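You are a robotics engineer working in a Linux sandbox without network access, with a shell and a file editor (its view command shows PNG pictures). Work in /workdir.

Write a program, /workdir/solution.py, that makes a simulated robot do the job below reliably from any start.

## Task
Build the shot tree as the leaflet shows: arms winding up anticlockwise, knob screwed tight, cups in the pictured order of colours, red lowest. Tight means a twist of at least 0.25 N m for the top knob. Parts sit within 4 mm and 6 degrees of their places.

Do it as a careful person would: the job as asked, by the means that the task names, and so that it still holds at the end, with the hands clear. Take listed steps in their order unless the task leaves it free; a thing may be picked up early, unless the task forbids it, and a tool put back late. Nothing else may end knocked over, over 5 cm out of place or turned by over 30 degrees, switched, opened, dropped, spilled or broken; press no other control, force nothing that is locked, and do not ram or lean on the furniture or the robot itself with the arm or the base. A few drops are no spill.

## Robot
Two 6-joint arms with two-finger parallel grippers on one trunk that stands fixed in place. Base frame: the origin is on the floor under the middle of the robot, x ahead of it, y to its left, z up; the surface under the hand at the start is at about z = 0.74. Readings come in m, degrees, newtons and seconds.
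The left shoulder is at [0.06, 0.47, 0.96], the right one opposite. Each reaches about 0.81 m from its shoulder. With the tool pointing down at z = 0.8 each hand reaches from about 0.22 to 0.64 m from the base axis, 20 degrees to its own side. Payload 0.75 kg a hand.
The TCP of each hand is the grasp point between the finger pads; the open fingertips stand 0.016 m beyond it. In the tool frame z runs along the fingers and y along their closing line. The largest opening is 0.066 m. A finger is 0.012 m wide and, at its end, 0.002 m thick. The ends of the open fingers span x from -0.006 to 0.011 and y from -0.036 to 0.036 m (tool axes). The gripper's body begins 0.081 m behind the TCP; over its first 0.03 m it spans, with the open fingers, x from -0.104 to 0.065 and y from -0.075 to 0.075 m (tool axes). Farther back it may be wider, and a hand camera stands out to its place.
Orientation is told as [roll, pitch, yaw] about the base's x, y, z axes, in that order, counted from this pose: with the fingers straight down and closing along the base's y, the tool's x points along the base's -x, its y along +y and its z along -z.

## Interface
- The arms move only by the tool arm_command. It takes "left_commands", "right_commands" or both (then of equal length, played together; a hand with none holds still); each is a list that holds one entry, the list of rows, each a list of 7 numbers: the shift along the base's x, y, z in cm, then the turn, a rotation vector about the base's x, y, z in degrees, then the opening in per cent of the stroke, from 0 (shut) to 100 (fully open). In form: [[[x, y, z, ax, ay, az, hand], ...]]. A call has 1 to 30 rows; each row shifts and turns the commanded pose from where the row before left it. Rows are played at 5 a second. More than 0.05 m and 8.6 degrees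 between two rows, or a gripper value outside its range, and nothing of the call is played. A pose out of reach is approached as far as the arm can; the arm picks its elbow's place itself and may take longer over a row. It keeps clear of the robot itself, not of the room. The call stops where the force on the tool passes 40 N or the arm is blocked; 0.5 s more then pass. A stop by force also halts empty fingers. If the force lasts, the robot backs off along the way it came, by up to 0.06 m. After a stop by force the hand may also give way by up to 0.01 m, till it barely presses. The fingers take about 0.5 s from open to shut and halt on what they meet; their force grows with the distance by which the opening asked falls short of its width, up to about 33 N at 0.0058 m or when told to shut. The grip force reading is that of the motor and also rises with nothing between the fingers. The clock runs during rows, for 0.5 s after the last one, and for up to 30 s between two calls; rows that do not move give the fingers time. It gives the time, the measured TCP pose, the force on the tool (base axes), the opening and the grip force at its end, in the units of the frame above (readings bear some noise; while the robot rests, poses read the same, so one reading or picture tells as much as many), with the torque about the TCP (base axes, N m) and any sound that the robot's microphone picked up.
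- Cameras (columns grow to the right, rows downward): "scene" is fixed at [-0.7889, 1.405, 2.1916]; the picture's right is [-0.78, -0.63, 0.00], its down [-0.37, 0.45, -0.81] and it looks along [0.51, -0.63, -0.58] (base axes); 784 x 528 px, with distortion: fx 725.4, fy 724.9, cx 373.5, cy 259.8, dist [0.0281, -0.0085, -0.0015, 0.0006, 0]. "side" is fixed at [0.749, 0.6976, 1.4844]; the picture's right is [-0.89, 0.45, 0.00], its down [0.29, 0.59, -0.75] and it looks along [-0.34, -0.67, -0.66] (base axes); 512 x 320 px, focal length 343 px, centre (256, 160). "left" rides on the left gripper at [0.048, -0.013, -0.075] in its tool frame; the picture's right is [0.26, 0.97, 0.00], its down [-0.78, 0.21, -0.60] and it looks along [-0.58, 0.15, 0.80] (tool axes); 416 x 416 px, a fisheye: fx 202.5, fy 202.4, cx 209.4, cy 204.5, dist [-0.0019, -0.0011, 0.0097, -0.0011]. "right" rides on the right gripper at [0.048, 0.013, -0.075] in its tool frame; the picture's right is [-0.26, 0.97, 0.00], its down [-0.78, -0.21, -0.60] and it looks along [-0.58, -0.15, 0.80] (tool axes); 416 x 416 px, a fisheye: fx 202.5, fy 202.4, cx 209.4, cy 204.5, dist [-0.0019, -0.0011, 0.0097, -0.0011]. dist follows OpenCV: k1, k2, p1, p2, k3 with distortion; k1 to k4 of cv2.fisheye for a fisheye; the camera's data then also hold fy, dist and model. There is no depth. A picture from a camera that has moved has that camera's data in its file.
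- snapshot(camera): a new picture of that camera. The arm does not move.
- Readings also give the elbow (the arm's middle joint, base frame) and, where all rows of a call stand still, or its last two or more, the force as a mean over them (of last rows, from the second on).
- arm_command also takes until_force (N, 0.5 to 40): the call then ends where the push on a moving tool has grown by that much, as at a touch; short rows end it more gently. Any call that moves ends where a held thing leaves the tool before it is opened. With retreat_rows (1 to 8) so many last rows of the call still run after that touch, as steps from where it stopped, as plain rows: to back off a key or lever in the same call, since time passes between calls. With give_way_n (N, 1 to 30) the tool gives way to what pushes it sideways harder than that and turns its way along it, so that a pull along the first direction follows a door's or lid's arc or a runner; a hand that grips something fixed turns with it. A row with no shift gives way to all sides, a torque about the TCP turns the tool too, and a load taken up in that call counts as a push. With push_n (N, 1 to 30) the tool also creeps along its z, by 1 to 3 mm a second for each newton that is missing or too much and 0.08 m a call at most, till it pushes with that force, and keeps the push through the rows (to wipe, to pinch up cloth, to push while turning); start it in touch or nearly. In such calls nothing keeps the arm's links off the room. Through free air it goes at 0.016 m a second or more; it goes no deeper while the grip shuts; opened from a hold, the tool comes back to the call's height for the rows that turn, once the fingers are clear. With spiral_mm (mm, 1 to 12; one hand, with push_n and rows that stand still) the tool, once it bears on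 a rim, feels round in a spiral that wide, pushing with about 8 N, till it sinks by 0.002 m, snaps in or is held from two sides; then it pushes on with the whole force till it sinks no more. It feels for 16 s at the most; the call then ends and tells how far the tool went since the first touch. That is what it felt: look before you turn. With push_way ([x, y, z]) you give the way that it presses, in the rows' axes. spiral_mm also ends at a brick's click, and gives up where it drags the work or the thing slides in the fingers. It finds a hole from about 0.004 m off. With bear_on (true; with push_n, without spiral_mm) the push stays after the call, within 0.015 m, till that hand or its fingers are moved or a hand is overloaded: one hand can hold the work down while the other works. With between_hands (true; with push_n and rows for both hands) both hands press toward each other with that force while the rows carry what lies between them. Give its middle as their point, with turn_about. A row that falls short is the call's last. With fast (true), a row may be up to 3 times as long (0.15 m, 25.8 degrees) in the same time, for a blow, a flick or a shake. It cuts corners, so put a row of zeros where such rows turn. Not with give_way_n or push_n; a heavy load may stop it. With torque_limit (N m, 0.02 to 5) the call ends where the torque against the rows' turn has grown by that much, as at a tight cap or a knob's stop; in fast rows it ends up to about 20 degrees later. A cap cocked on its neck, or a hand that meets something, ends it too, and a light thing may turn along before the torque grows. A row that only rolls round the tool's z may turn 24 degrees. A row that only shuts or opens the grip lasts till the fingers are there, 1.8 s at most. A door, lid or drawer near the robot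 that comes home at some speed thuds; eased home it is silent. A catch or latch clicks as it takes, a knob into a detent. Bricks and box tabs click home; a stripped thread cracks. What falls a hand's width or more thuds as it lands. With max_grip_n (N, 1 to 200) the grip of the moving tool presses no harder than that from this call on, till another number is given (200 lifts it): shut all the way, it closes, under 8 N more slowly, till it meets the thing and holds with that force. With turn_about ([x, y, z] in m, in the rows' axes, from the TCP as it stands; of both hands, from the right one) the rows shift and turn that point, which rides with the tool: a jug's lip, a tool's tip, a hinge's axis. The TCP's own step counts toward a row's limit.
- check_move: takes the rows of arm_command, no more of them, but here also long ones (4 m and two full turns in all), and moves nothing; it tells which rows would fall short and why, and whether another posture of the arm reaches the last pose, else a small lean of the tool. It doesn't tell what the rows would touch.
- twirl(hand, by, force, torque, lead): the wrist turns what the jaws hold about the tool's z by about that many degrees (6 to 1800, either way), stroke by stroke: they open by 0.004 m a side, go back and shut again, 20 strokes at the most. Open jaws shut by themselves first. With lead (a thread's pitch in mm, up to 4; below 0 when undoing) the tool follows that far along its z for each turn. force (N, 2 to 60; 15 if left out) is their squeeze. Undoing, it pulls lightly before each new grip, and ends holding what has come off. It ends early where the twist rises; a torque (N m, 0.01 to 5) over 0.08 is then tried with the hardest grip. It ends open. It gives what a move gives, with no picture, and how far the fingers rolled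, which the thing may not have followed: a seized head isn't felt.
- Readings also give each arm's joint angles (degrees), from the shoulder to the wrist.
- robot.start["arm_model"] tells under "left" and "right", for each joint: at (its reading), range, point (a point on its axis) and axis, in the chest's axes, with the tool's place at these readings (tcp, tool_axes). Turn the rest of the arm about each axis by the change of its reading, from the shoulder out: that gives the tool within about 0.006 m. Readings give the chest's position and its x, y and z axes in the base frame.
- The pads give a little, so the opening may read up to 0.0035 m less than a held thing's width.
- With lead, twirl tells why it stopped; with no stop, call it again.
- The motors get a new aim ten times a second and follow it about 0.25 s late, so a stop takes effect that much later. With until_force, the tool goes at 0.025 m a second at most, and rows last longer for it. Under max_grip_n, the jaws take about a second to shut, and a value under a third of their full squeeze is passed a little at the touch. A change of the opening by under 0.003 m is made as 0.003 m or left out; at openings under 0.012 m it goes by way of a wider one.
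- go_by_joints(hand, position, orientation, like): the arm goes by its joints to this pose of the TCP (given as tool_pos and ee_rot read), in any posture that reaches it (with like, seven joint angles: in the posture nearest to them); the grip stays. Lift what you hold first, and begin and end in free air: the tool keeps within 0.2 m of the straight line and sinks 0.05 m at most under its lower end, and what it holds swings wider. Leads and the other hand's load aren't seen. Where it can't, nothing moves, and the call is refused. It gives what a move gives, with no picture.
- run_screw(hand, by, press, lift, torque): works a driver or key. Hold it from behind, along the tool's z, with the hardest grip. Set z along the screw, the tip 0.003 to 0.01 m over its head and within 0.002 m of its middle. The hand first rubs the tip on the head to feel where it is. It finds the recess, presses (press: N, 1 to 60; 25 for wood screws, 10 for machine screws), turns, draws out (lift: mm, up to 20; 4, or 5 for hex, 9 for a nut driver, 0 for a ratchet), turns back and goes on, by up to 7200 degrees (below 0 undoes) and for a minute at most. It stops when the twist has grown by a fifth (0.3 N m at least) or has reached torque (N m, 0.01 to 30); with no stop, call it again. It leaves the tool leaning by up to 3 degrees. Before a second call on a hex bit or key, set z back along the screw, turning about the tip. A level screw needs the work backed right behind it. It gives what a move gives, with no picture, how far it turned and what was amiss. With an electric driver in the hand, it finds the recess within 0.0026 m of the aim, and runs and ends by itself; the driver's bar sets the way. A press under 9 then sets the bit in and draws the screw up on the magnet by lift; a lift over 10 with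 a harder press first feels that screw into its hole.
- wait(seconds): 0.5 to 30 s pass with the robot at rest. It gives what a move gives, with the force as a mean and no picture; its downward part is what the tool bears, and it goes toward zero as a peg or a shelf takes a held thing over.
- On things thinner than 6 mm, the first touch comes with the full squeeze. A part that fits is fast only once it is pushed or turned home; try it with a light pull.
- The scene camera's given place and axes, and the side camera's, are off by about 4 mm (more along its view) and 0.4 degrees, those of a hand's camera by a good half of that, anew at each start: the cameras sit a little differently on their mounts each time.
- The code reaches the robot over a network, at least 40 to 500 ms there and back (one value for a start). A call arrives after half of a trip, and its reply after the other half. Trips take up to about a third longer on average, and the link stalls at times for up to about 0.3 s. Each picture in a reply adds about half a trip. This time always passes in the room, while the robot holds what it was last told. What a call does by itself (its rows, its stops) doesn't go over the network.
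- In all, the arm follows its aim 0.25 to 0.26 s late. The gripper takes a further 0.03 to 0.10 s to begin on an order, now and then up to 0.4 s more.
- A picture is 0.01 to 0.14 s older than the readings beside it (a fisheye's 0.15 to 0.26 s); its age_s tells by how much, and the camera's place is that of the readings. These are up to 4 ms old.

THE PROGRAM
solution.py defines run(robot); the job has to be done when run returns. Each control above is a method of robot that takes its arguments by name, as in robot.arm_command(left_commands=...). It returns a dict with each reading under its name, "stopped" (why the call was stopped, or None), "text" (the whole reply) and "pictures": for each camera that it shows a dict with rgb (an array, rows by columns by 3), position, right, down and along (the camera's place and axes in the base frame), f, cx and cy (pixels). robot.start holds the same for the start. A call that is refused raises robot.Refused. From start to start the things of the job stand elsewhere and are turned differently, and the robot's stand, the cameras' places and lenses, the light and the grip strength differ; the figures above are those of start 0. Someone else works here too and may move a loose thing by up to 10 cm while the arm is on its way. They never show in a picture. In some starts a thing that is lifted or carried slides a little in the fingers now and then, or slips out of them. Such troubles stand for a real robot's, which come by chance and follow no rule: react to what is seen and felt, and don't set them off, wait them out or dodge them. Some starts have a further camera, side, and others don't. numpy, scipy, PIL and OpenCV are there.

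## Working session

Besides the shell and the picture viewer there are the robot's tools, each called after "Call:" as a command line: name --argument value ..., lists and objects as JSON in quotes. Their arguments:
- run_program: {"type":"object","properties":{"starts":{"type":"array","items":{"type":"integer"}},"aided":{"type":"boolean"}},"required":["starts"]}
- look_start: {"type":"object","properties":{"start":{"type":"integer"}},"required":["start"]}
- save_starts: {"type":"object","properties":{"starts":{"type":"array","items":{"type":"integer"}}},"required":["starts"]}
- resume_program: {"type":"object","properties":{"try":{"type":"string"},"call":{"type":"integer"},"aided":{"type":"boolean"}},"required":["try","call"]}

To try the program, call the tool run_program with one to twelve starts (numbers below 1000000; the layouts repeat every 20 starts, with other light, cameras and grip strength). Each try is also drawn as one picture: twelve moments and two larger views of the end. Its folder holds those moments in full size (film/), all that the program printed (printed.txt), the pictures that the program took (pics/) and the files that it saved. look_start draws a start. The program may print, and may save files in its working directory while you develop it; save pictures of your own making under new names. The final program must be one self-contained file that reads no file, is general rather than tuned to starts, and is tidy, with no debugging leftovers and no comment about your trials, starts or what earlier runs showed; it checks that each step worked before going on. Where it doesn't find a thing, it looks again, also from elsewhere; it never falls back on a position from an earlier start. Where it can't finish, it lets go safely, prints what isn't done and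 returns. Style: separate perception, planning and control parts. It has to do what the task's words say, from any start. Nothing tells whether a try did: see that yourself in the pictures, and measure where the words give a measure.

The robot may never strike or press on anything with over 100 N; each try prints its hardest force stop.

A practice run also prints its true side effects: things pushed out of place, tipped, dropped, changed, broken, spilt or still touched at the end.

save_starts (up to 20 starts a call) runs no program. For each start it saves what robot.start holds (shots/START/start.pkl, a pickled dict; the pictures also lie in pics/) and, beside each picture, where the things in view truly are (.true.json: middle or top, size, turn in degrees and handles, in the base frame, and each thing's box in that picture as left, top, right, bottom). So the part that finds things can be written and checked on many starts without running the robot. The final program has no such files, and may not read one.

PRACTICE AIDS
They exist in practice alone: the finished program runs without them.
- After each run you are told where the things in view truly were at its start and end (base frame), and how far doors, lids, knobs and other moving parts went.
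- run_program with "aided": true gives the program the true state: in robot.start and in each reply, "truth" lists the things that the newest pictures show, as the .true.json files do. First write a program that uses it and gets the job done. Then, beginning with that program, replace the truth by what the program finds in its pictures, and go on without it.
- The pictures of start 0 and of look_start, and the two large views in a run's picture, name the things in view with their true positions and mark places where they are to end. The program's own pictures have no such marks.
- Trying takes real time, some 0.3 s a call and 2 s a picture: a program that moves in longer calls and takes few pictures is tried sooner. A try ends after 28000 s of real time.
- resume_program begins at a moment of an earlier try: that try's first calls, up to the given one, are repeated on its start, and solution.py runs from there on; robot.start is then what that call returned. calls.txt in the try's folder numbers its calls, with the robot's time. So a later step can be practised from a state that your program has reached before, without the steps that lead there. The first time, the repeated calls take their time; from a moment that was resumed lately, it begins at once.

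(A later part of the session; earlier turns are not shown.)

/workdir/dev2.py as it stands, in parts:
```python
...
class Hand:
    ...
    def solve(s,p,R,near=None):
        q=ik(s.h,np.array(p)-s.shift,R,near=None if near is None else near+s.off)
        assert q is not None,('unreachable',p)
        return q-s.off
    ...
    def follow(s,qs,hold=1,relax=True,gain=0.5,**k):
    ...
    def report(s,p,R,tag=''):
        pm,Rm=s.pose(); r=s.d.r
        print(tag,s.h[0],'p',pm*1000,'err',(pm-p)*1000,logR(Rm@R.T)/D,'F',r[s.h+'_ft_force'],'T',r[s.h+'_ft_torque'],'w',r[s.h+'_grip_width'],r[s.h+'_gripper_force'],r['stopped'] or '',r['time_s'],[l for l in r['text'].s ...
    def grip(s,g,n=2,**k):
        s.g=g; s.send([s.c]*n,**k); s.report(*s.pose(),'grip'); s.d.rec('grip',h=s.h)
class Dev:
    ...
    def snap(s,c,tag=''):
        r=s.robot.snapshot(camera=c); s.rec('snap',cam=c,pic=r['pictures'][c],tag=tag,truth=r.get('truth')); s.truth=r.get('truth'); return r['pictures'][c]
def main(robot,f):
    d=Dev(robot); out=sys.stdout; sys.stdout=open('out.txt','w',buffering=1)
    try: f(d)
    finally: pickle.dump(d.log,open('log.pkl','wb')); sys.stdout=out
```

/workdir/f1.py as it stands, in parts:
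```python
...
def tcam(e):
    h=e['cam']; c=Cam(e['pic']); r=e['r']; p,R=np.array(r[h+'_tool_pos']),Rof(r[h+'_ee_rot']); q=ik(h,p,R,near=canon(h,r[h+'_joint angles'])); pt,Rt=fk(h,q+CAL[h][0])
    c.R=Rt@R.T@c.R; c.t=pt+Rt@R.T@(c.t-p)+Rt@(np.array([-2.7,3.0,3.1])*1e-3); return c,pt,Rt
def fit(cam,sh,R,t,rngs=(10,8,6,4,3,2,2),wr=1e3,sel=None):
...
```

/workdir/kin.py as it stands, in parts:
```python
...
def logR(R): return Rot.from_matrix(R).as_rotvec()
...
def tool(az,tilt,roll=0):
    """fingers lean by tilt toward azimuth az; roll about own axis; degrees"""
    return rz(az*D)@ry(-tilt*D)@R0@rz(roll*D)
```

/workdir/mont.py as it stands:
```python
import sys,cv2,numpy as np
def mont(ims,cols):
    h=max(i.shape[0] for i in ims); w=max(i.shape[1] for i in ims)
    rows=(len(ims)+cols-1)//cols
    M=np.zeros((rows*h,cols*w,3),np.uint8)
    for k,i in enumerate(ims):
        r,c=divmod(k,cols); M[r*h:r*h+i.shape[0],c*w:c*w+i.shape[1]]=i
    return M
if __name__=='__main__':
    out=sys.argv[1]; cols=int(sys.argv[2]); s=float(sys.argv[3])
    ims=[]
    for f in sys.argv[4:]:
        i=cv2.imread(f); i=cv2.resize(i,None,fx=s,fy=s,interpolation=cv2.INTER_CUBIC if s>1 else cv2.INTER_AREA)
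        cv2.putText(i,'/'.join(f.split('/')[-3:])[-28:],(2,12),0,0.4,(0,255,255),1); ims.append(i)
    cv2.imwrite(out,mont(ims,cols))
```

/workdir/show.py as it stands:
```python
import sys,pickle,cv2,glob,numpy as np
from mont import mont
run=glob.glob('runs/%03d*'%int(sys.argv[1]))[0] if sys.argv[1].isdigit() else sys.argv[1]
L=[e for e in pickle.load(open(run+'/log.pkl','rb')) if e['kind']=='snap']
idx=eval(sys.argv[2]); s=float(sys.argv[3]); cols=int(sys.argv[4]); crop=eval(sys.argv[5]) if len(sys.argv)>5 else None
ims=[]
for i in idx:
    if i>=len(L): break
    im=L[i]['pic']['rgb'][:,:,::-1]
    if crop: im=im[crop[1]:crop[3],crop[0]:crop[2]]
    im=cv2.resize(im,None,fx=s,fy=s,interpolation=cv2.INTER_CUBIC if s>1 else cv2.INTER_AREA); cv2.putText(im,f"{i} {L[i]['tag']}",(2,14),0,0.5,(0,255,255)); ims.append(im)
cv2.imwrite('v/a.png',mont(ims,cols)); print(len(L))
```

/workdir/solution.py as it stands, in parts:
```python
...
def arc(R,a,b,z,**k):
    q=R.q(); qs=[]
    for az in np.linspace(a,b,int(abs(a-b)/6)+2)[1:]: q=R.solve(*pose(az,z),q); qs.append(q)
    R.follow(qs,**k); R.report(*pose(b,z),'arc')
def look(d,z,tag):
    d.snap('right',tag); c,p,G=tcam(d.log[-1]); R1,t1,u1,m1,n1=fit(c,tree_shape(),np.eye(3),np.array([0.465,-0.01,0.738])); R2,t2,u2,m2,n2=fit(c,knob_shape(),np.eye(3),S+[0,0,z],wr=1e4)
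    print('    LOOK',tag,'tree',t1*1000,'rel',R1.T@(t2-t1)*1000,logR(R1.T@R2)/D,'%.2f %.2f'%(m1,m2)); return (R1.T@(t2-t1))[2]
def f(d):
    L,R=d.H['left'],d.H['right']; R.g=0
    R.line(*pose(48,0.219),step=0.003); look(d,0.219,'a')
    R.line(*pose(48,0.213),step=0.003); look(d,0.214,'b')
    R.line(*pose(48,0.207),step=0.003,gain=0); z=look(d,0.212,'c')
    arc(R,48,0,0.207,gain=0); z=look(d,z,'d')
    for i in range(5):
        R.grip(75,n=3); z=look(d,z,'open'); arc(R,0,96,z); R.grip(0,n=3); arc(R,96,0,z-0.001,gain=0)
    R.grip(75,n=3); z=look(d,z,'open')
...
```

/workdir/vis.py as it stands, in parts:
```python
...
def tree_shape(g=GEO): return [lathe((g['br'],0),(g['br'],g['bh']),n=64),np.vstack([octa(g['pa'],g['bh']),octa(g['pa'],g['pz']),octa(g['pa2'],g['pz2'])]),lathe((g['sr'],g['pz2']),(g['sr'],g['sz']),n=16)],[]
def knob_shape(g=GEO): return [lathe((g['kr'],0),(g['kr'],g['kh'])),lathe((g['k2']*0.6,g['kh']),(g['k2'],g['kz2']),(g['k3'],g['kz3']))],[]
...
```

Call:
resume_program --try "013_start0" --call 21

```text
start 0: the program ran to its end; ended at 103 s after 35 calls; force stops 0; side effects: none; picture: runs/014_start0/film.png
truly, at the start (base frame, m): tree arm middle [0.305, 0.145, 0.75], turned 78.0 degrees; red shot cup middle [0.278, -0.439, 0.768], turned -15.0 degrees; tree arm middle [0.301, -0.27, 0.75], turned -52.0 degrees; orange shot cup middle [0.51, 0.302, 0.768], turned 92.0 degrees; tree arm middle [0.416, 0.19, 0.75], turned -120.0 degrees; yellow shot cup middle [0.608, -0.3, 0.768], turned 170.0 degrees; tree arm middle [0.409, -0.277, 0.75], turned -97.0 degrees; green shot cup middle [0.347, 0.368, 0.768], turned -111.0 degrees; tree arm middle [0.621, 0.022, 0.75], turned -72.0 degrees; teal shot cup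 middle [0.375, -0.423, 0.768], turned 168.0 degrees; tree arm middle [0.528, -0.207, 0.75], turned 90.0 degrees; blue shot cup middle [0.651, 0.315, 0.768], turned 21.0 degrees; tree arm middle [0.586, 0.186, 0.75], turned 117.0 degrees; purple shot cup middle [0.466, -0.402, 0.768], turned 168.0 degrees; tree arm middle [0.603, -0.14, 0.75], turned 86.0 degrees; pink shot cup middle [0.437, 0.42, 0.768], turned 134.0 degrees
truly, at the end (base frame, m): tree arm middle [0.305, 0.145, 0.75], turned 78.0 degrees; red shot cup middle [0.278, -0.439, 0.768], turned -15.0 degrees; tree arm middle [0.301, -0.27, 0.75], turned -52.0 degrees; orange shot cup middle [0.51, 0.302, 0.768], turned 92.0 degrees; tree arm middle [0.416, 0.19, 0.75], turned -120.0 degrees; yellow shot cup middle [0.608, -0.3, 0.768], turned 170.0 degrees; tree arm middle [0.409, -0.277, 0.75], turned -97.0 degrees; green shot cup middle [0.347, 0.368, 0.768], turned -111.0 degrees; tree arm middle [0.621, 0.022, 0.75], turned -72.0 degrees; teal shot cup middle [0.375, -0.423, 0.768], turned 168.0 degrees; tree arm middle [0.528, -0.207, 0.75], turned 90.0 degrees; blue shot cup middle [0.651, 0.315, 0.768], turned 21.0 degrees; tree arm middle [0.586, 0.186, 0.75], turned 117.0 degrees; purple shot cup middle [0.466, -0.402, 0.768], turned 168.0 degrees; tree arm middle [0.603, -0.14, 0.75], turned 86.0 degrees; pink shot cup middle [0.437, 0.42, 0.768], turned 134.0 degrees
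```

```bash
cd /workdir; cat runs/014*/out.txt; python show.py 14 "[0,1,2,3,4,5,7,9]" 1.5 4 "(60,0,360,300)"; tail -3 runs/014*/calls.txt
```

```text
 r p [461.89 -15.53 971.1 ] err [-0.51 -0.2  -2.62] [-0.07  0.05  0.2 ] F [0.1, -0.1, -1.3] T [0.05, -0.06, -0.01] w 0.0349 33.4  37.1 
    LOOK a tree [464.42 -10.   737.26] rel [ -0.04   0.18 216.46] [-0.13 -0.49  1.42] 0.08 0.23
 r p [461.71 -15.72 966.93] err [-0.69 -0.39 -0.78] [ 0.02 -0.02 -0.17] F [0.5, 0.4, -5.9] T [0.27, -0.11, 0.03] w 0.0349 32.9  38.6 
    LOOK b tree [464.46 -10.06 737.53] rel [ -0.87  -0.44 211.97] [ 0.4  -0.73  2.37] 0.08 0.26
 r p [462.09 -15.32 966.83] err [-0.31  0.    5.12] [ 0.09 -0.22  0.18] F [-2.0, -2.1, 2.9] T [0.08, 0.03, 0.03] w 0.0349 33.0  40.2 
    LOOK c tree [464.49 -10.2  737.32] rel [ -0.65   0.03 212.05] [ 0.38 -0.75  2.32] 0.08 0.30
arc r p [460.6  -10.09 966.92] err [0.76 0.53 5.21] [ 0.07 -0.23  0.42] F [1.1, 3.4, 4.7] T [-0.11, 0.06, 0.07] w 0.0349 32.9  43.1 
    LOOK d tree [465.82  -8.25 737.33] rel [ -0.15   0.07 211.82] [-0.16 -0.77  0.32] 0.07 0.27
grip r p [460.22 -10.49 966.71] err [0. 0. 0.] [0. 0. 0.] F [-0.3, -0.2, -0.1] T [0.07, -0.07, 0.06] w 0.0499 0.0  44.7 
    LOOK open tree [465.87  -8.32 737.13] rel [ -0.32   0.17 212.1 ] [-0.08 -0.59  0.6 ] 0.07 0.37
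arc r p [467.49 -16.66 970.86] err [-0.11 -0.09  4.05] [ 0.06 -0.34  0.07] F [4.8, 3.6, 1.4] T [-0.08, 0.03, 0.04] w 0.0499 0.0  49.2 
grip r p [467.39 -16.46 970.95] err [0. 0. 0.] [0. 0. 0.] F [3.9, 1.2, 2.4] T [-0.1, -0.01, 0.03] w 0.0356 33.1  50.6 
arc r p [459.99 -10.1  970.03] err [0.16 0.52 4.22] [ 0.33 -0.34  0.36] F [0.1, -0.4, 0.6] T [-0.09, -0.07, 0.02] w 0.0354 32.5  55.0 
grip r p [459.81 -10.91 970.02] err [0. 0. 0.] [0. 0. 0.] F [-2.1, -4.3, -1.5] T [0.06, -0.07, 0.07] w 0.0494 0.0  56.4 
    LOOK open tree [465.78  -8.15 737.05] rel [ -0.75   0.18 211.92] [-0.24 -0.49  0.23] 0.06 0.30
arc r p [467.68 -17.38 967.02] err [ 0.08 -0.8   0.39] [-0.17  0.07  0.12] F [-0.4, 0.6, 0.3] T [0.01, 0.02, -0.02] w 0.0494 0.1  60.9 
grip r p [467.58 -17.48 967.02] err [0. 0. 0.] [0. 0. 0.] F [-2.8, -2.9, 0.3] T [0.04, -0.1, -0.1] w 0.0359 33.2  62.3 
arc r p [458.99 -10.11 966.19] err [-0.84  0.51  0.56] [ 0.08 -0.03  0.42] F [-0.5, -1.8, -0.3] T [-0.09, -0.05, 0.05] w 0.0359 32.7  66.7 
grip r p [458.92 -10.31 967.1 ] err [0. 0. 0.] [0. 0. 0.] F [-1.8, -1.6, -1.0] T [0.0, 0.0, 0.02] w 0.0499 0.0  68.1 
    LOOK open tree [465.9   -8.41 737.26] rel [ -0.43   0.16 211.45] [-0.11 -0.59  0.42] 0.06 0.32
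arc r p [467.86 -16.19 966.04] err [ 0.26  0.39 -0.12] [-0.06 -0.09  0.03] F [2.1, 2.2, 0.4] T [-0.06, -0.01, 0.0] w 0.0499 0.2  72.7 
grip r p [467.56 -16.09 966.12] err [0. 0. 0.] [0. 0. 0.] F [1.6, 1.2, 0.6] T [-0.07, -0.08, -0.07] w 0.0359 32.9  74.0 
arc r p [460.42 -10.2  965.5 ] err [0.59 0.42 0.33] [0.18 0.06 0.06] F [-2.3, -6.7, -1.4] T [0.09, -0.18, 0.08] w 0.0358 33.1  78.4 
grip r p [460.42 -10.2  965.5 ] err [0. 0. 0.] [0. 0. 0.] F [-0.4, 1.4, -0.3] T [-0.09, 0.04, -0.05] w 0.0498 0.1  79.8 
    LOOK open tree [465.5   -8.08 737.12] rel [  0.01   0.05 211.18] [-0.11 -0.51  0.5 ] 0.06 0.31
arc r p [467.47 -16.48 966.83] err [-0.13  0.1   0.93] [-0.07 -0.01  0.18] F [0.2, 0.3, -0.2] T [0.02, -0.04, -0.01] w 0.0498 0.0  84.4 
grip r p [467.46 -16.39 966.91] err [0. 0. 0.] [0. 0. 0.] F [3.4, 2.6, 2.8] T [-0.13, 0.04, 0.06] w 0.0353 33.0  85.8 
arc r p [459.77 -10.51 966.2 ] err [-0.06  0.11  1.3 ] [ 0.25 -0.13  0.42] F [-1.3, -4.2, -1.7] T [0.09, -0.2, 0.11] w 0.035 33.1  90.2 
grip r p [459.75 -10.51 965.69] err [0. 0. 0.] [0. 0. 0.] F [2.0, 2.7, 1.5] T [-0.02, 0.05, -0.03] w 0.049 0.1  91.5 
    LOOK open tree [465.79  -8.22 737.2 ] rel [ -0.48   0.18 210.8 ] [-0.15 -0.62  0.2 ] 0.06 0.35
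arc r p [466.91 -17.27 963.98] err [-0.69 -0.69 -1.53] [0.11 0.09 0.14] F [-3.7, -3.3, -2.2] T [-0.01, -0.1, -0.06] w 0.049 0.1  96.1 
grip r p [467.31 -17.27 964.2 ] err [0. 0. 0.] [0. 0. 0.] F [-1.9, -1.1, 0.3] T [0.11, 0.13, 0.02] w 0.035 33.1  97.5 
arc r p [459.29  -9.6  963.29] err [-0.54  1.02 -1.22] [0.1  0.07 0.02] F [1.8, 3.0, 1.6] T [-0.17, 0.05, -0.09] w 0.035 33.5  101.9 
grip r p [459.39  -9.6  963.49] err [0. 0. 0.] [0. 0. 0.] F [-1.0, -0.4, -0.4] T [0.0, -0.01, -0.03] w 0.049 0.1  103.3 
    LOOK open tree [465.38  -7.68 737.1 ] rel [ -0.1    0.1  210.44] [-0.05 -0.57  0.78] 0.07 0.35
10
54 101.9 s arm_command
55 103.3 s arm_command
56 103.4 s snapshot
```

View /workdir/v/a.png

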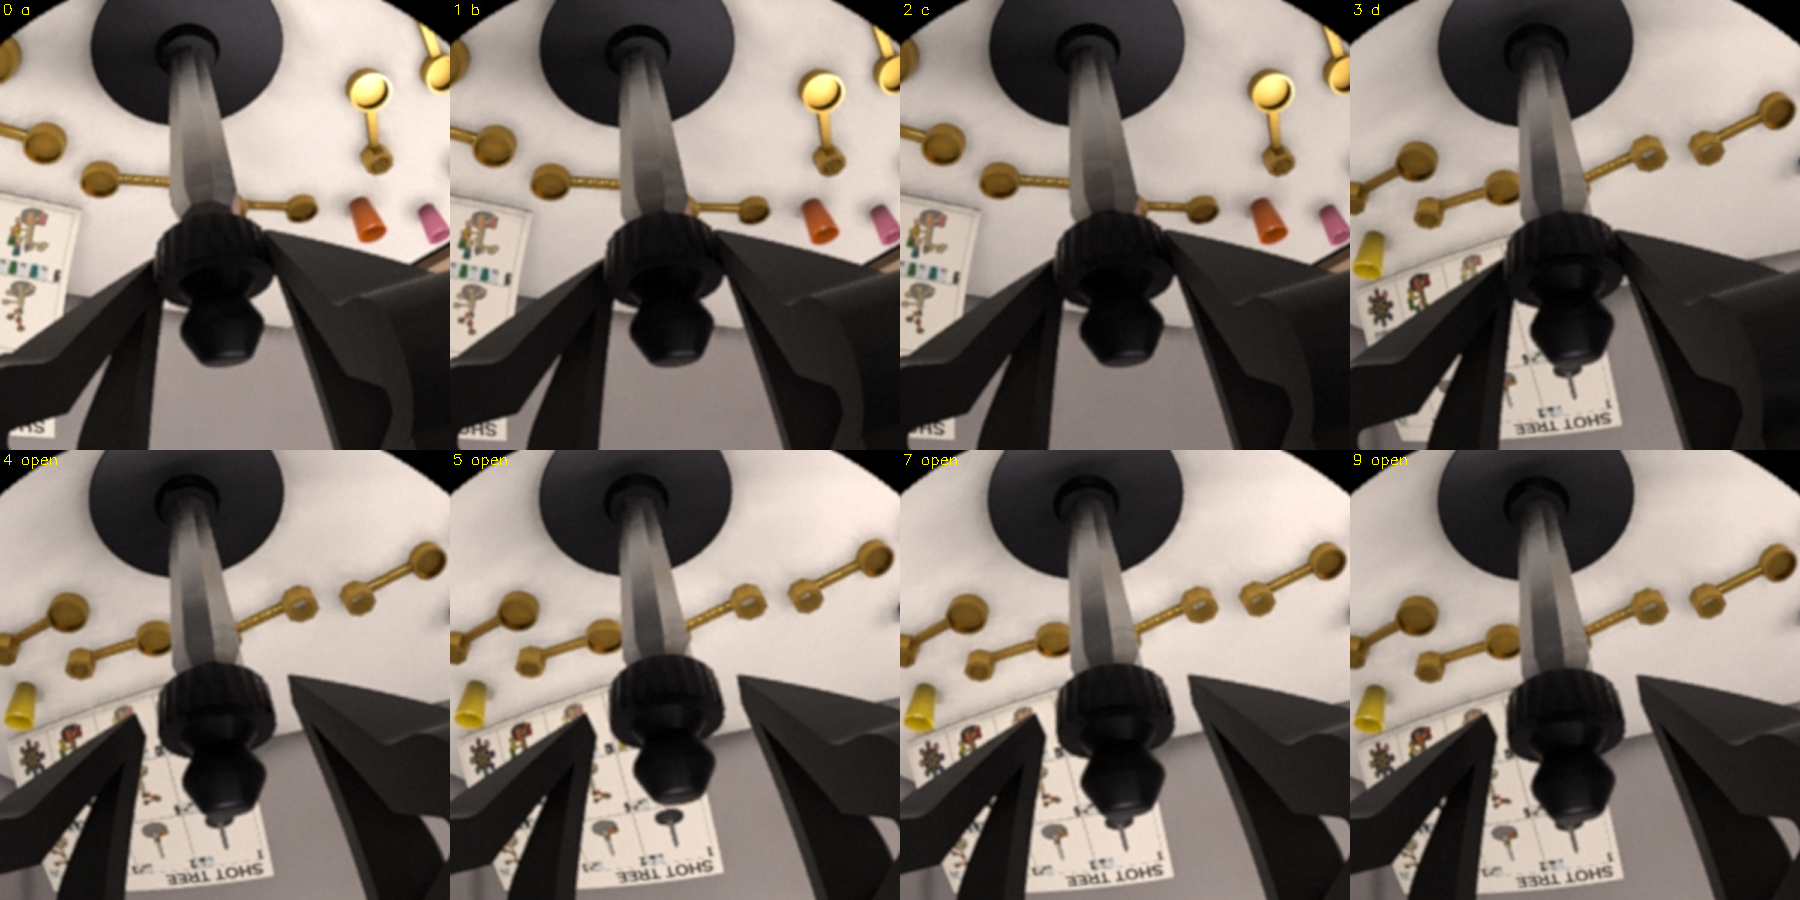

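```bash
cd /workdir; python - <<'E'
s=open('solution.py').read()
s=s[:s.index('def f(d)')]+'''def f(d):
    L,R=d.H['left'],d.H['right']; R.g=75; z=0.2104
    for i in range(36):
        arc(R,-5,101,z); R.grip(0,n=3); arc(R,101,-5,z-0.0005,gain=0,relax=False); R.grip(75,n=3); z=look(d,z,'open')
def run(robot): main(robot,f)
'''
open('solution.py','w').write(s)
E
```

```text
(no output)
```

Call:
resume_program --try "014_start0" --call 55

```text
start 0: the program ran to its end; ended at 541 s after 180 calls; force stops 0; side effects: tree knob is still touched; picture: runs/015_start0/film.png
truly, at the start (base frame, m): tree arm middle [0.305, 0.145, 0.75], turned 78.0 degrees; red shot cup middle [0.278, -0.439, 0.768], turned -15.0 degrees; tree arm middle [0.301, -0.27, 0.75], turned -52.0 degrees; orange shot cup middle [0.51, 0.302, 0.768], turned 92.0 degrees; tree arm middle [0.416, 0.19, 0.75], turned -120.0 degrees; yellow shot cup middle [0.608, -0.3, 0.768], turned 170.0 degrees; tree arm middle [0.409, -0.277, 0.75], turned -97.0 degrees; green shot cup middle [0.347, 0.368, 0.768], turned -111.0 degrees; tree arm middle [0.621, 0.022, 0.75], turned -72.0 degrees; teal shot cup middle [0.375, -0.423, 0.768], turned 168.0 degrees; tree arm middle [0.528, -0.207, 0.75], turned 90.0 degrees; blue shot cup middle [0.651, 0.315, 0.768], turned 21.0 degrees; tree arm middle [0.586, 0.186, 0.75], turned 117.0 degrees; purple shot cup middle [0.466, -0.402, 0.768], turned 168.0 degrees; tree arm middle [0.603, -0.14, 0.75], turned 86.0 degrees; pink shot cup middle [0.437, 0.42, 0.768], turned 134.0 degrees
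truly, at the end (base frame, m): tree arm middle [0.305, 0.145, 0.75], turned 78.0 degrees; red shot cup middle [0.278, -0.439, 0.768], turned -15.0 degrees; tree arm middle [0.301, -0.27, 0.75], turned -52.0 degrees; orange shot cup middle [0.51, 0.302, 0.768], turned 92.0 degrees; tree arm middle [0.416, 0.19, 0.75], turned -120.0 degrees; yellow shot cup middle [0.608, -0.3, 0.768], turned 170.0 degrees; tree arm middle [0.409, -0.277, 0.75], turned -97.0 degrees; green shot cup middle [0.347, 0.368, 0.768], turned -111.0 degrees; tree arm middle [0.621, 0.022, 0.75], turned -72.0 degrees; teal shot cup middle [0.375, -0.423, 0.768], turned 168.0 degrees; tree arm middle [0.528, -0.207, 0.75], turned 90.0 degrees; blue shot cup middle [0.651, 0.315, 0.768], turned 21.0 degrees; tree arm middle [0.586, 0.186, 0.75], turned 117.0 degrees; purple shot cup middle [0.466, -0.402, 0.768], turned 168.0 degrees; tree arm middle [0.603, -0.14, 0.75], turned 86.0 degrees; pink shot cup middle [0.437, 0.42, 0.768], turned 134.0 degrees
```

```bash
cd /workdir; grep -v '^grip' runs/015*/out.txt | awk 'NR%3!=1' | tail -32 | cut -c1-170; python show.py 15 "[20,24,26,28,30,32,34,35]" 1.5 4 "(60,0,360,300)"; tail -3 runs/015*/calls.txt
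```

```text
arc r p [460.54  -9.38 909.83] err [0.73 0.66 4.59] [ 0.17 -0.32 -0.77] F [-10.8, -12.8, 4.1] T [0.53, -0.3, 0.17] w 0.0 25.5  356.4 
    LOOK open tree [466.5    3.57 739.3 ] rel [ -2.15  -5.83 151.7 ] [-2.85  1.65  0.62] 0.47 0.60
arc r p [459.43  -9.7  910.82] err [-0.38  0.35  4.91] [ 0.18 -0.32 -0.77] F [-10.0, -13.3, 3.9] T [0.49, -0.34, 0.18] w 0.0 25.6  368.3 
    LOOK open tree [465.46   4.98 740.68] rel [ -0.25  -6.68 150.45] [-2.97  2.35  0.91] 0.44 0.77
arc r p [459.99  -9.48 909.22] err [0.18 0.57 4.56] [ 0.16 -0.42 -0.46] F [-10.0, -12.6, 3.6] T [0.52, -0.25, 0.16] w 0.0 26.2  380.4 
    LOOK open tree [465.57   5.16 740.76] rel [ -0.3   -6.67 150.34] [-3.22  2.2   1.1 ] 0.48 0.49
arc r p [458.95  -9.61 908.8 ] err [-0.87  0.43  4.25] [ 0.53 -0.26 -0.26] F [-10.2, -13.3, 4.3] T [0.47, -0.27, 0.14] w 0.0 25.4  392.3 
    LOOK open tree [465.45   5.94 741.02] rel [ -0.38  -6.81 150.42] [-3.46  2.38  0.9 ] 0.44 0.47
arc r p [458.4   -9.23 908.59] err [-1.41  0.82  3.96] [ 0.21 -0.02 -0.27] F [-9.9, -12.9, 3.7] T [0.41, -0.37, 0.19] w 0.0 25.8  404.5 
    LOOK open tree [466.13   5.17 738.2 ] rel [ -2.29  -7.16 153.52] [-3.07  2.42  0.79] 0.45 0.63
arc r p [458.82  -9.52 912.61] err [-0.99  0.52  4.88] [ 0.36 -0.25 -0.48] F [-10.3, -13.5, 4.1] T [0.42, -0.29, 0.17] w 0.0 24.3  416.4 
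    LOOK open tree [467.53   4.84 740.  ] rel [  0.74  -4.52 153.43] [-3.96  3.18  0.89] 0.42 0.61
arc r p [458.83  -9.62 912.41] err [-0.98  0.42  4.77] [ 0.27 -0.24 -0.53] F [-4.8, -4.7, 3.6] T [0.19, -0.21, 0.07] w 0.0 24.3  428.3 
    LOOK open tree [467.03   5.78 740.33] rel [ -1.91  -5.97 152.95] [-3.75  1.75  0.49] 0.44 0.46
arc r p [461.54 -12.73 908.68] err [ 1.73 -2.68  1.52] [ 0.22  0.08 -0.57] F [-9.0, -14.5, 2.0] T [0.54, -0.22, 0.17] w 0.0 23.4  440.4 
    LOOK open tree [459.62   8.98 741.58] rel [  7.21  -6.19 150.99] [-4.86  1.48  0.22] 0.26 0.39
arc r p [461.68 -12.57 905.5 ] err [ 1.87 -2.53  0.29] [ 0.09 -0.3  -0.69] F [-9.1, -13.7, 1.6] T [0.58, -0.23, 0.22] w 0.0 25.7  452.6 
    LOOK open tree [458.38   7.96 740.45] rel [  9.18  -8.97 149.06] [-3.8   2.25  0.3 ] 0.27 0.50
arc r p [459.96 -12.11 905.48] err [ 0.15 -2.06  2.21] [ 0.47 -0.14 -0.89] F [-9.2, -13.9, 3.7] T [0.49, -0.21, 0.18] w 0.0 22.8  464.7 
    LOOK open tree [457.52   4.61 738.5 ] rel [  5.45  -3.24 149.41] [-3.93 -1.09  0.08] 0.33 0.57
arc r p [458.08  -6.58 910.84] err [-1.73  3.47  7.21] [ 0.56 -0.66  0.5 ] F [-8.7, -11.0, 6.3] T [0.53, -0.27, 0.41] w 0.0 25.9  477.9 
    LOOK open tree [450.96 -12.69 739.37] rel [ 17.82  -6.15 146.98] [2.71 1.17 0.96] 0.43 0.49
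arc r p [456.95  -6.29 907.71] err [-2.86  3.75  6.52] [ 0.67 -0.47  0.45] F [-7.7, -7.5, 5.1] T [0.47, -0.37, 0.35] w 0.0 23.7  489.9 
    LOOK open tree [456.1   -9.62 741.9 ] rel [  8.53  -3.27 142.3 ] [ 1.08  0.67 -0.14] 0.69 0.25
arc r p [455.95  -6.38 898.89] err [-3.86  3.67  2.38] [-0.26 -0.15  0.83] F [-9.5, -12.1, 2.6] T [0.5, -0.26, 0.51] w 0.0 25.6  502.3 
    LOOK open tree [456.13  -6.23 735.9 ] rel [ 15.09  -9.65 139.93] [ 0.58  1.1  -0.17] 0.52 0.57
arc r p [454.76  -5.07 898.08] err [-5.05  4.97  3.94] [-0.02 -0.27  1.39] F [-10.8, -10.6, 3.7] T [0.51, -0.36, 0.62] w 0.0 25.4  514.4 
    LOOK open tree [455.59 -12.99 735.12] rel [ 12.87  -4.81 141.13] [ 2.43  1.66 -0.15] 0.59 0.61
arc r p [453.82  -5.53 896.45] err [-6.    4.51  1.1 ] [-0.04  0.33  1.22] F [-11.1, -11.5, 2.5] T [0.29, -0.45, 0.54] w 0.0 25.6  526.9 
    LOOK open tree [463.57 -13.47 734.75] rel [  9.98  -5.42 141.54] [2.68 3.93 0.21] 0.47 0.63
arc r p [454.74  -6.91 894.95] err [-5.07  3.14 -0.8 ] [-0.3   0.27  0.88] F [-10.8, -11.3, 0.8] T [0.46, -0.44, 0.5] w 0.0 23.6  539.0 
    LOOK open tree [462.18 -10.06 733.38] rel [  4.78  -2.59 147.35] [1.46 3.27 0.16] 0.70 0.48
36
233 539.0 s arm_command
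234 540.6 s arm_command
235 540.7 s snapshot
```

View /workdir/v/a.png

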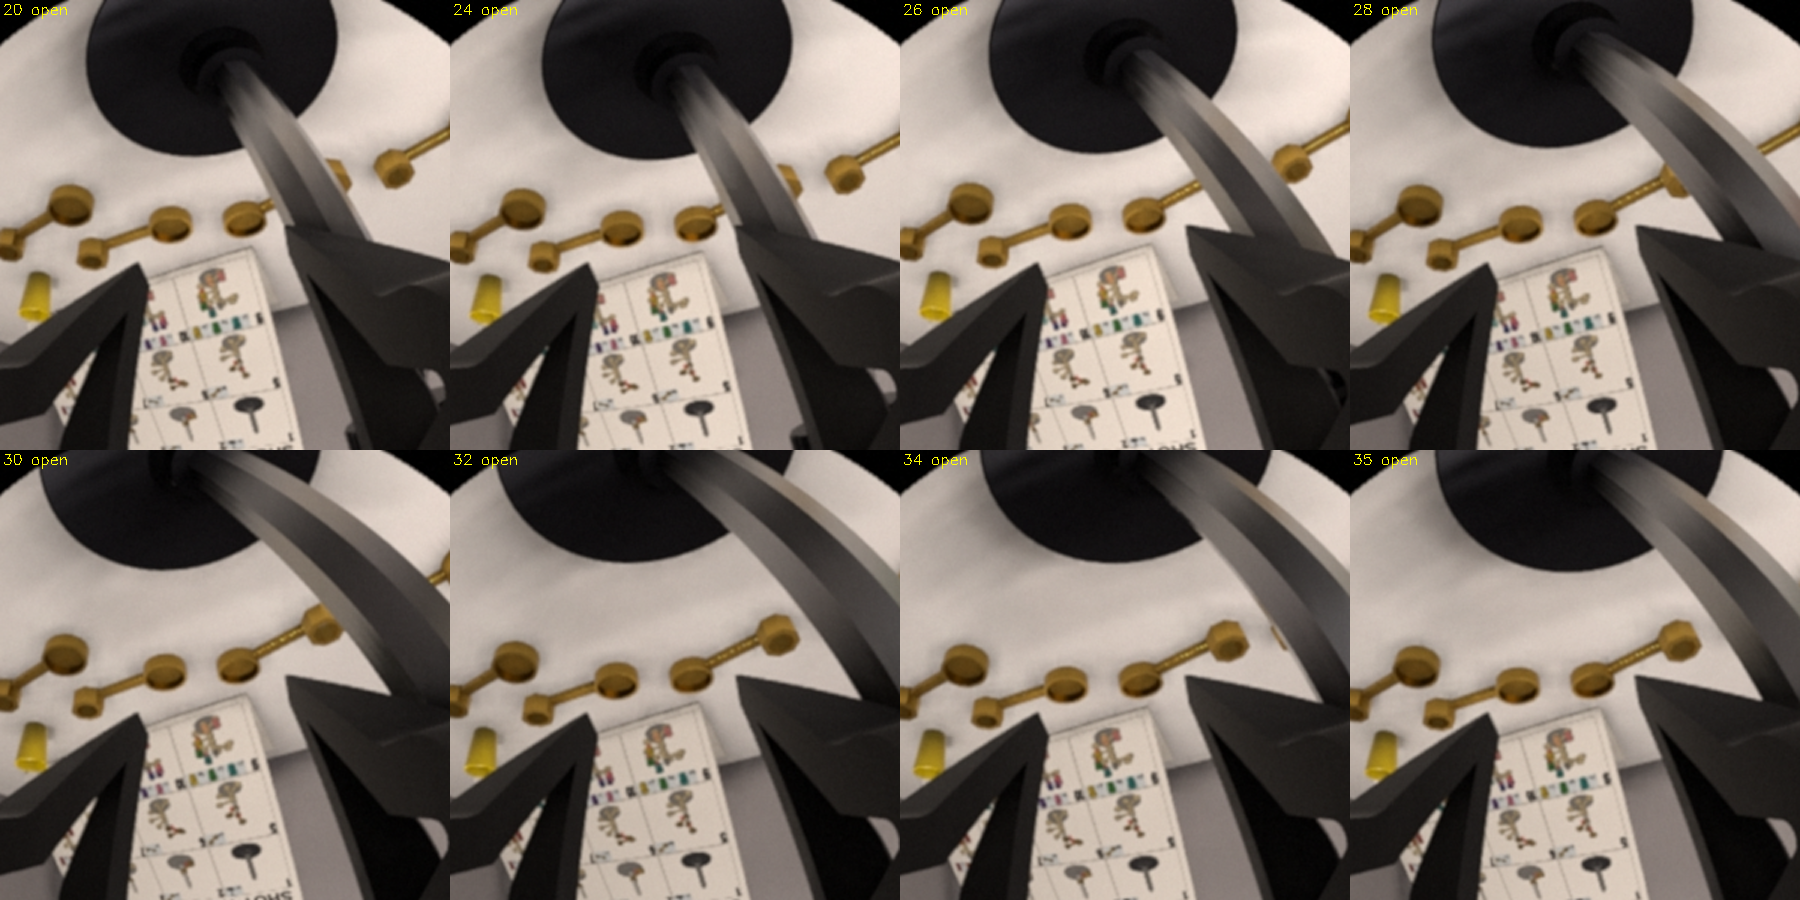

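```bash
cd /workdir; grep -v '^grip' runs/015*/out.txt | awk 'NR%3!=1' | head -34 | cut -c1-150; python show.py 15 "[2,4,6,7,8,9,10,11]" 1.5 4 "(60,0,360,300)"
```

```text
arc r p [458.85  -8.71 967.61] err [-0.96  1.33  2.99] [ 0.19 -0.27  0.49] F [-4.4, -7.4, 1.5] T [-0.03, -0.01, 0.09] w 0.036 33.2  113.7 
    LOOK open tree [465.93  -7.34 737.37] rel [ -0.05   0.   210.2 ] [-0.07 -0.37  0.73] 0.07 0.36
arc r p [457.77  -7.22 962.87] err [-2.04  2.82 -1.54] [0.08 0.25 0.39] F [-6.1, -6.7, 0.3] T [0.1, -0.17, 0.11] w 0.0349 32.8  125.6 
    LOOK open tree [465.02  -6.14 737.33] rel [ -0.91   0.39 209.85] [-0.12 -0.54  0.9 ] 0.07 0.42
arc r p [455.98  -6.54 965.87] err [-3.83  3.5   1.81] [ 0.47 -0.09  1.05] F [-6.1, -5.5, 1.1] T [-0.03, -0.02, 0.13] w 0.0355 32.8  137.5 
    LOOK open tree [464.5   -4.89 737.36] rel [ -0.87   0.4  209.33] [-0.22 -0.61  0.63] 0.06 0.28
arc r p [454.91  -5.02 962.68] err [-4.9   5.02 -0.87] [0.15 0.04 0.65] F [-7.0, -5.3, 0.4] T [0.09, 0.03, 0.13] w 0.0349 32.4  149.5 
    LOOK open tree [464.13  -4.18 737.43] rel [ -1.1    0.44 209.03] [-0.36 -0.55  0.51] 0.06 0.32
arc r p [453.5   -5.26 960.63] err [-6.32  4.78 -2.61] [0.19 0.45 0.85] F [-6.1, -4.9, -0.1] T [0.15, 0.03, 0.14] w 0.0348 33.0  161.4 
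    LOOK open tree [464.19  -3.81 737.47] rel [ -1.37   0.47 208.61] [-0.21 -0.74  0.61] 0.06 0.31
arc r p [453.86  -4.04 963.97] err [-5.95  6.01  1.15] [0.49 0.01 1.05] F [-7.0, -5.1, -0.1] T [0.1, 0.03, 0.12] w 0.0349 32.6  173.3 
    LOOK open tree [463.99  -3.87 736.98] rel [ -0.29  10.75 208.34] [-2.76 -0.26  4.38] 0.25 0.32
arc r p [449.68  -2.7  961.81] err [-10.14   7.35  -0.74] [0.68 0.59 0.59] F [-11.8, -7.1, 0.5] T [0.32, 0.07, 0.08] w 0.0332 30.3  185.3 
    LOOK open tree [463.17  -2.49 737.21] rel [ 14.46  -3.55 206.7 ] [-2.58  2.    5.06] 0.37 0.49
arc r p [451.18  -2.16 961.64] err [-8.63  7.89  0.73] [0.68 0.1  1.56] F [-7.9, -4.8, 1.6] T [-0.11, 0.04, 0.13] w 0.0348 32.8  197.3 
    LOOK open tree [461.71  -1.24 737.09] rel [ 27.56  -8.29 199.  ] [-2.17  3.47  4.39] 0.35 0.61
arc r p [469.48 -20.03 954.56] err [ 9.66 -9.98  1.34] [-0.51 -0.35 -1.23] F [-6.2, -16.1, 1.8] T [0.2, -0.01, 0.19] w 0.0 24.6  209.4 
    LOOK open tree [467.46  -3.84 742.94] rel [  7.19  -2.3  192.99] [-1.55  2.64  0.9 ] 0.20 0.55
arc r p [446.95  -0.17 945.65] err [-12.86   9.88  -1.55] [0.6  0.64 1.13] F [-11.3, -6.3, -0.3] T [0.13, 0.09, 0.12] w 0.0301 33.1  221.6 
    LOOK open tree [460.39   0.84 736.69] rel [ 40.22 -15.81 182.58] [-1.63  4.04  5.12] 0.35 0.66
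arc r p [466.05 -17.29 941.91] err [ 6.24 -7.25  5.11] [-0.06 -0.47 -1.3 ] F [-8.6, -15.6, 3.8] T [0.32, -0.14, 0.11] w 0.0 24.1  233.5 
    LOOK open tree [466.98  -1.1  744.73] rel [  5.38  -1.1  175.79] [-1.98  4.66  1.5 ] 0.31 0.60
arc r p [472.13 -24.08 928.82] err [ 12.31 -14.03  -1.18] [-0.34  0.52 84.61] F [-4.7, -3.6, -1.0] T [0.05, -0.07, -0.05] w 0.0 23.4 stopped in row 4 
    LOOK open tree [458.95 -11.37 747.52] rel [  6.82  22.71 167.33] [-5.87 -0.25 -0.75] 0.28 0.51
arc r p [463.6  -13.41 928.29] err [ 3.78 -3.37  6.75] [-0.01 -0.84 -0.57] F [-8.6, -14.7, 2.4] T [0.4, -0.17, 0.18] w 0.0 26.0  258.0 
    LOOK open tree [464.96   3.32 748.35] rel [ 16.53  -5.96 154.43] [-2.15  6.81  1.56] 0.36 0.48
arc r p [461.77 -10.68 914.95] err [ 1.96 -0.64  6.3 ] [ 0.23 -0.54 -0.83] F [-8.9, -11.8, 4.5] T [0.41, -0.24, 0.14] w 0.0 23.8  269.9 
    LOOK open tree [464.9    1.82 741.82] rel [  6.46  -3.68 152.1 ] [-2.56  4.26  0.81] 0.40 0.43
arc r p [460.93 -10.91 911.61] err [ 1.12 -0.86  5.3 ] [ 0.35 -0.25 -0.57] F [-9.4, -13.6, 3.3] T [0.45, -0.28, 0.2] w 0.0 25.8  282.5 
    LOOK open tree [466.43   1.21 741.54] rel [ -1.62  -6.02 151.21] [-2.67  1.72  0.9 ] 0.44 0.63
arc r p [461.82 -10.98 910.53] err [ 2.   -0.93  5.11] [ 0.24 -0.43 -0.61] F [-8.1, -12.6, 3.7] T [0.51, -0.26, 0.15] w 0.0 25.7  294.6 
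    LOOK open tree [467.04   0.51 739.76] rel [  0.14  -5.95 150.87] [-2.39  2.27  1.26] 0.43 0.53
arc r p [460.82 -11.1  910.21] err [ 1.   -1.06  5.12] [ 0.45 -0.25 -0.82] F [-9.3, -14.1, 4.3] T [0.45, -0.28, 0.2] w 0.0 23.9  306.6 
    LOOK open tree [465.51   2.51 738.82] rel [ -1.47  -3.14 152.46] [-3.31  1.91  0.84] 0.45 0.36
36
```

View /workdir/v/a.png

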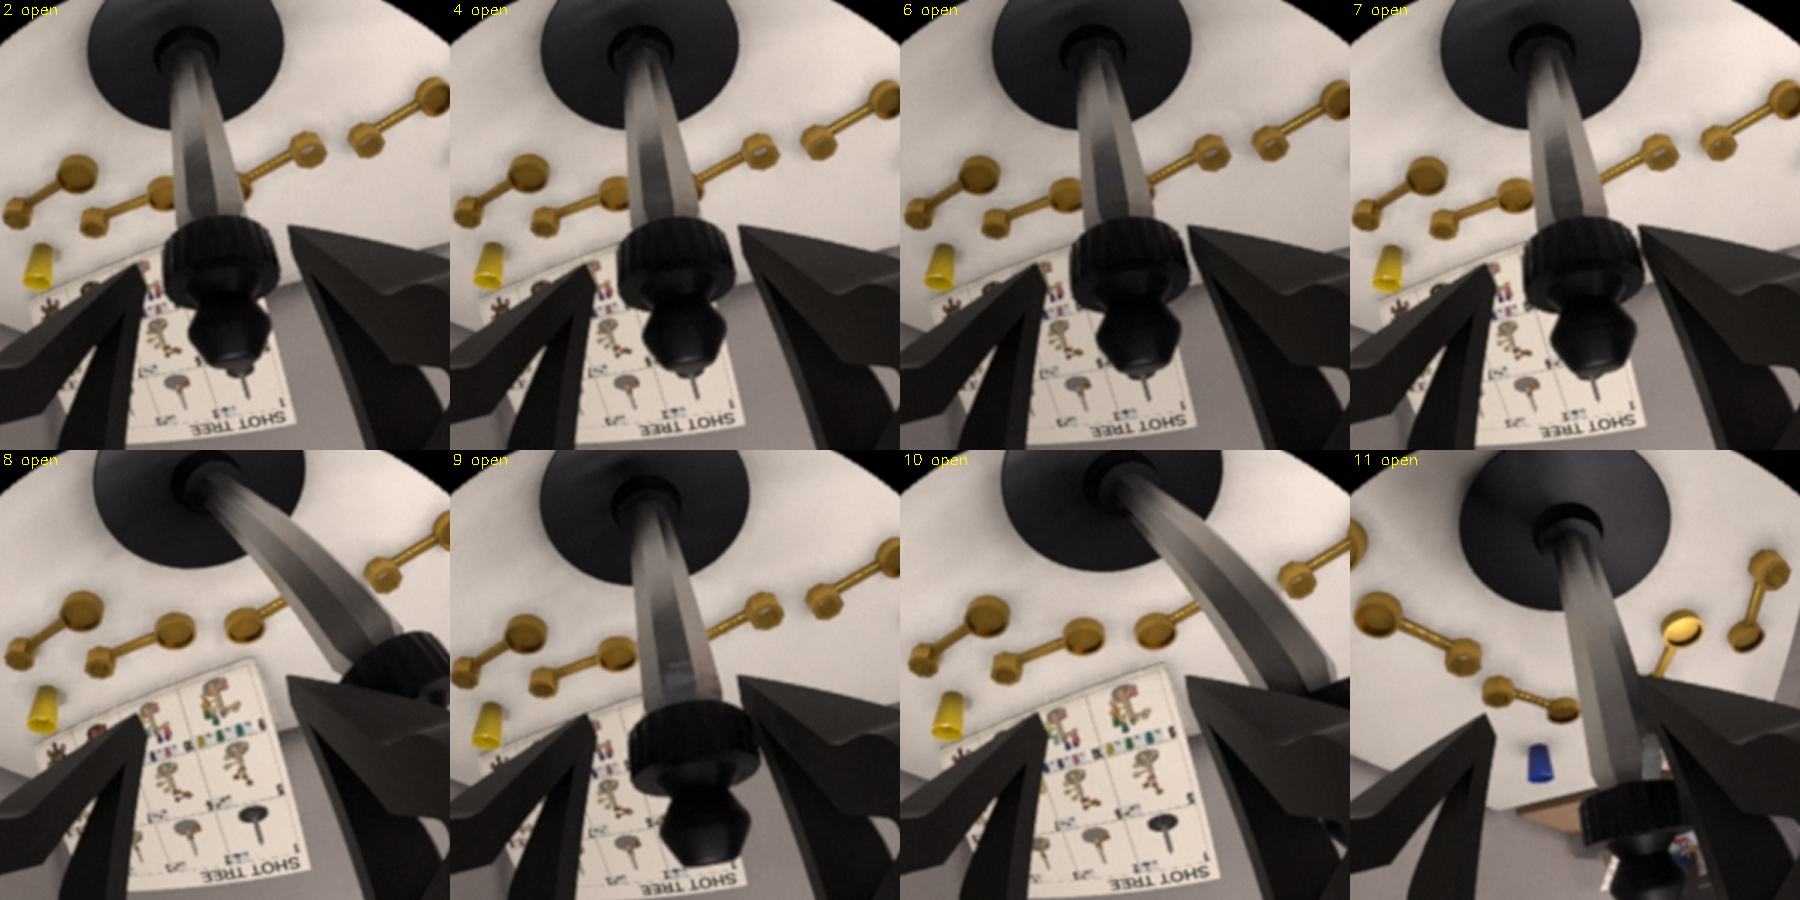

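```bash
cd /workdir; cat > solution.py <<'E'
import sys; sys.path.insert(0,'/workdir')
from dev2 import *
from f1 import tcam,fit,knob_shape,tree_shape
A,B=-5,101
S={A:np.array([0.4653,-0.0077,0.9475]),B:np.array([0.4655,-0.0105,0.9475])}; K=np.array([3.07,0.52,18.45])*1e-3
def pose(az): G=tool(az,30,0); w=(az-A)/(B-A); return S[A]*(1-w)+S[B]*w-G@K,G
def arc(R,a,b,**k):
    q=R.q(); qs=[]
    for az in np.linspace(a,b,int(abs(a-b)/8)+2)[1:]: q=R.solve(*pose(az),q); qs.append(q)
    R.follow(qs,**k); R.report(*pose(b),'arc')
def look(d,az):
    d.snap('right',str(az)); c,p,G=tcam(d.log[-1]); R1,t1,u1,m1,n1=fit(c,tree_shape(),np.eye(3),np.r_[S[az][:2],0.7375]); R2,t2,u2,m2,n2=fit(c,knob_shape(),np.eye(3),S[az],wr=1e5)
    print('    LOOK',az,'tree',t1*1000,'knob',t2*1000,'rel',R1.T@(t2-t1)*1000,logR(R1)/D,'%.2f %.2f'%(m1,m2)); assert np.linalg.norm(t2-S[az])<0.006; S[az]=t2
def f(d):
    L,R=d.H['left'],d.H['right']; R.g=75
    for i in range(32):
        arc(R,A,B); look(d,B); R.grip(0,n=3); arc(R,B,A,gain=0,relax=False); R.grip(75,n=3); look(d,A)
def run(robot): main(robot,f)
E
```

```text
(no output)
```

Call:
resume_program --try "014_start0" --call 55

```text
start 0: the program crashed; ended at 278 s after 98 calls; force stops 0; side effects: none; picture: runs/016_start0/film.png
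truly, at the start (base frame, m): tree arm middle [0.305, 0.145, 0.75], turned 78.0 degrees; red shot cup middle [0.278, -0.439, 0.768], turned -15.0 degrees; tree arm middle [0.301, -0.27, 0.75], turned -52.0 degrees; orange shot cup middle [0.51, 0.302, 0.768], turned 92.0 degrees; tree arm middle [0.416, 0.19, 0.75], turned -120.0 degrees; yellow shot cup middle [0.608, -0.3, 0.768], turned 170.0 degrees; tree arm middle [0.409, -0.277, 0.75], turned -97.0 degrees; green shot cup middle [0.347, 0.368, 0.768], turned -111.0 degrees; tree arm middle [0.621, 0.022, 0.75], turned -72.0 degrees; teal shot cup middle [0.375, -0.423, 0.768], turned 168.0 degrees; tree arm middle [0.528, -0.207, 0.75], turned 90.0 degrees; blue shot cup middle [0.651, 0.315, 0.768], turned 21.0 degrees; tree arm middle [0.586, 0.186, 0.75], turned 117.0 degrees; purple shot cup middle [0.466, -0.402, 0.768], turned 168.0 degrees; tree arm middle [0.603, -0.14, 0.75], turned 86.0 degrees; pink shot cup middle [0.437, 0.42, 0.768], turned 134.0 degrees
truly, at the end (base frame, m): tree arm middle [0.305, 0.145, 0.75], turned 78.0 degrees; red shot cup middle [0.278, -0.439, 0.768], turned -15.0 degrees; tree arm middle [0.301, -0.27, 0.75], turned -52.0 degrees; orange shot cup middle [0.51, 0.302, 0.768], turned 92.0 degrees; tree arm middle [0.416, 0.19, 0.75], turned -120.0 degrees; yellow shot cup middle [0.608, -0.3, 0.768], turned 170.0 degrees; tree arm middle [0.409, -0.277, 0.75], turned -97.0 degrees; green shot cup middle [0.347, 0.368, 0.768], turned -111.0 degrees; tree arm middle [0.621, 0.022, 0.75], turned -72.0 degrees; teal shot cup middle [0.375, -0.423, 0.768], turned 168.0 degrees; tree arm middle [0.528, -0.207, 0.75], turned 90.0 degrees; blue shot cup middle [0.651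, 0.315, 0.768], turned 21.0 degrees; tree arm middle [0.586, 0.186, 0.75], turned 117.0 degrees; purple shot cup middle [0.466, -0.402, 0.768], turned 168.0 degrees; tree arm middle [0.603, -0.14, 0.75], turned 86.0 degrees; pink shot cup middle [0.437, 0.42, 0.768], turned 134.0 degrees
Traceback (most recent call last):
  File "solution.py", line 18, in run
    def run(robot): main(robot,f)
                    ~~~~^^^^^^^^^
  File "/workdir/dev2.py", line 65, in main
    try: f(d)
         ~^^^
  File "solution.py", line 17, in f
    arc(R,A,B); look(d,B); R.grip(0,n=3); arc(R,B,A,gain=0,relax=False); R.grip(75,n=3); look(d,A)
                ~~~~^^^^^
  File "solution.py", line 13, in look
    print('    LOOK',az,'tree',t1*1000,'knob',t2*1000,'rel',R1.T@(t2-t1)*1000,logR(R1)/D,'%.2f %.2f'%(m1,m2)); assert np.linalg.norm(t2-S[az])<0.006; S[az]=t2
                                                                                                                      ^^^^^^^^^^^^^^^^^^^^^^^^^^^^^^
AssertionError
```

```bash
cd /workdir; grep -v '^grip' runs/016*/out.txt | awk 'NR%4==3||NR%4==0' | cut -c1-130 | awk 'NR<10||NR>36'; python show.py 16 "[41,45,49,53,55,57,59,63]" 1.5 4 "(60,0,360,300)"
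```

```text
arc r p [456.13  -4.7  966.72] err [-2.58  2.95  1.71] [ 0.29 -0.28  0.53] F [-6.7, -7.7, 0.6] T [0.1, -0.06, 0.08] w 0.036 33.0  
    LOOK -5 tree [464.24  -3.5  737.37] knob [464.69  -3.83 947.41] rel [ -1.52   0.63 210.04] [ 0.27  0.54 -0.86] 0.07 0.34
arc r p [452.1    0.8  965.83] err [-6.    4.57  0.91] [0.27 0.21 0.34] F [-9.3, -9.8, 0.7] T [0.1, 0.01, 0.08] w 0.0349 33.5  122
    LOOK -5 tree [462.02   1.67 737.48] knob [462.39   1.35 947.25] rel [ -1.62   0.5  209.76] [ 0.23  0.54 -0.37] 0.05 0.38
arc r p [451.52   3.14 968.3 ] err [-4.28  1.74  3.54] [ 0.42 -0.22 -0.27] F [-11.9, -13.1, 2.6] T [0.04, 0.04, 0.02] w 0.0342 33.
    LOOK -5 tree [461.77   2.24 737.4 ] knob [461.93   2.07 947.04] rel [ -2.14   0.83 209.63] [ 0.28  0.63 -1.52] 0.07 0.35
arc r p [454.54   2.06 966.2 ] err [-0.81 -0.07  1.64] [ 0.33 -0.11 -0.12] F [-9.5, -12.0, 2.8] T [0.04, 0.05, 0.08] w 0.0349 32.5
    LOOK -5 tree [461.32   3.01 737.53] knob [461.56   2.85 946.63] rel [ -1.91   0.68 209.09] [ 0.23  0.59 -1.14] 0.07 0.32
arc r p [454.17   2.46 961.07] err [-0.81 -0.44 -3.07] [ 0.13  0.22 -0.67] F [-8.6, -11.3, 0.0] T [0.25, 0.06, 0.11] w 0.0358 32.5Traceback (most recent call last):
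  File "/workdir/show.py", line 12, in <module>
    cv2.imwrite('v/a.png',mont(ims,cols)); print(len(L))
                          ~~~~^^^^^^^^^^
  File "/workdir/mont.py", line 3, in mont
    h=max(i.shape[0] for i in ims); w=max(i.shape[1] for i in ims)
ValueError: max() iterable argument is empty
```

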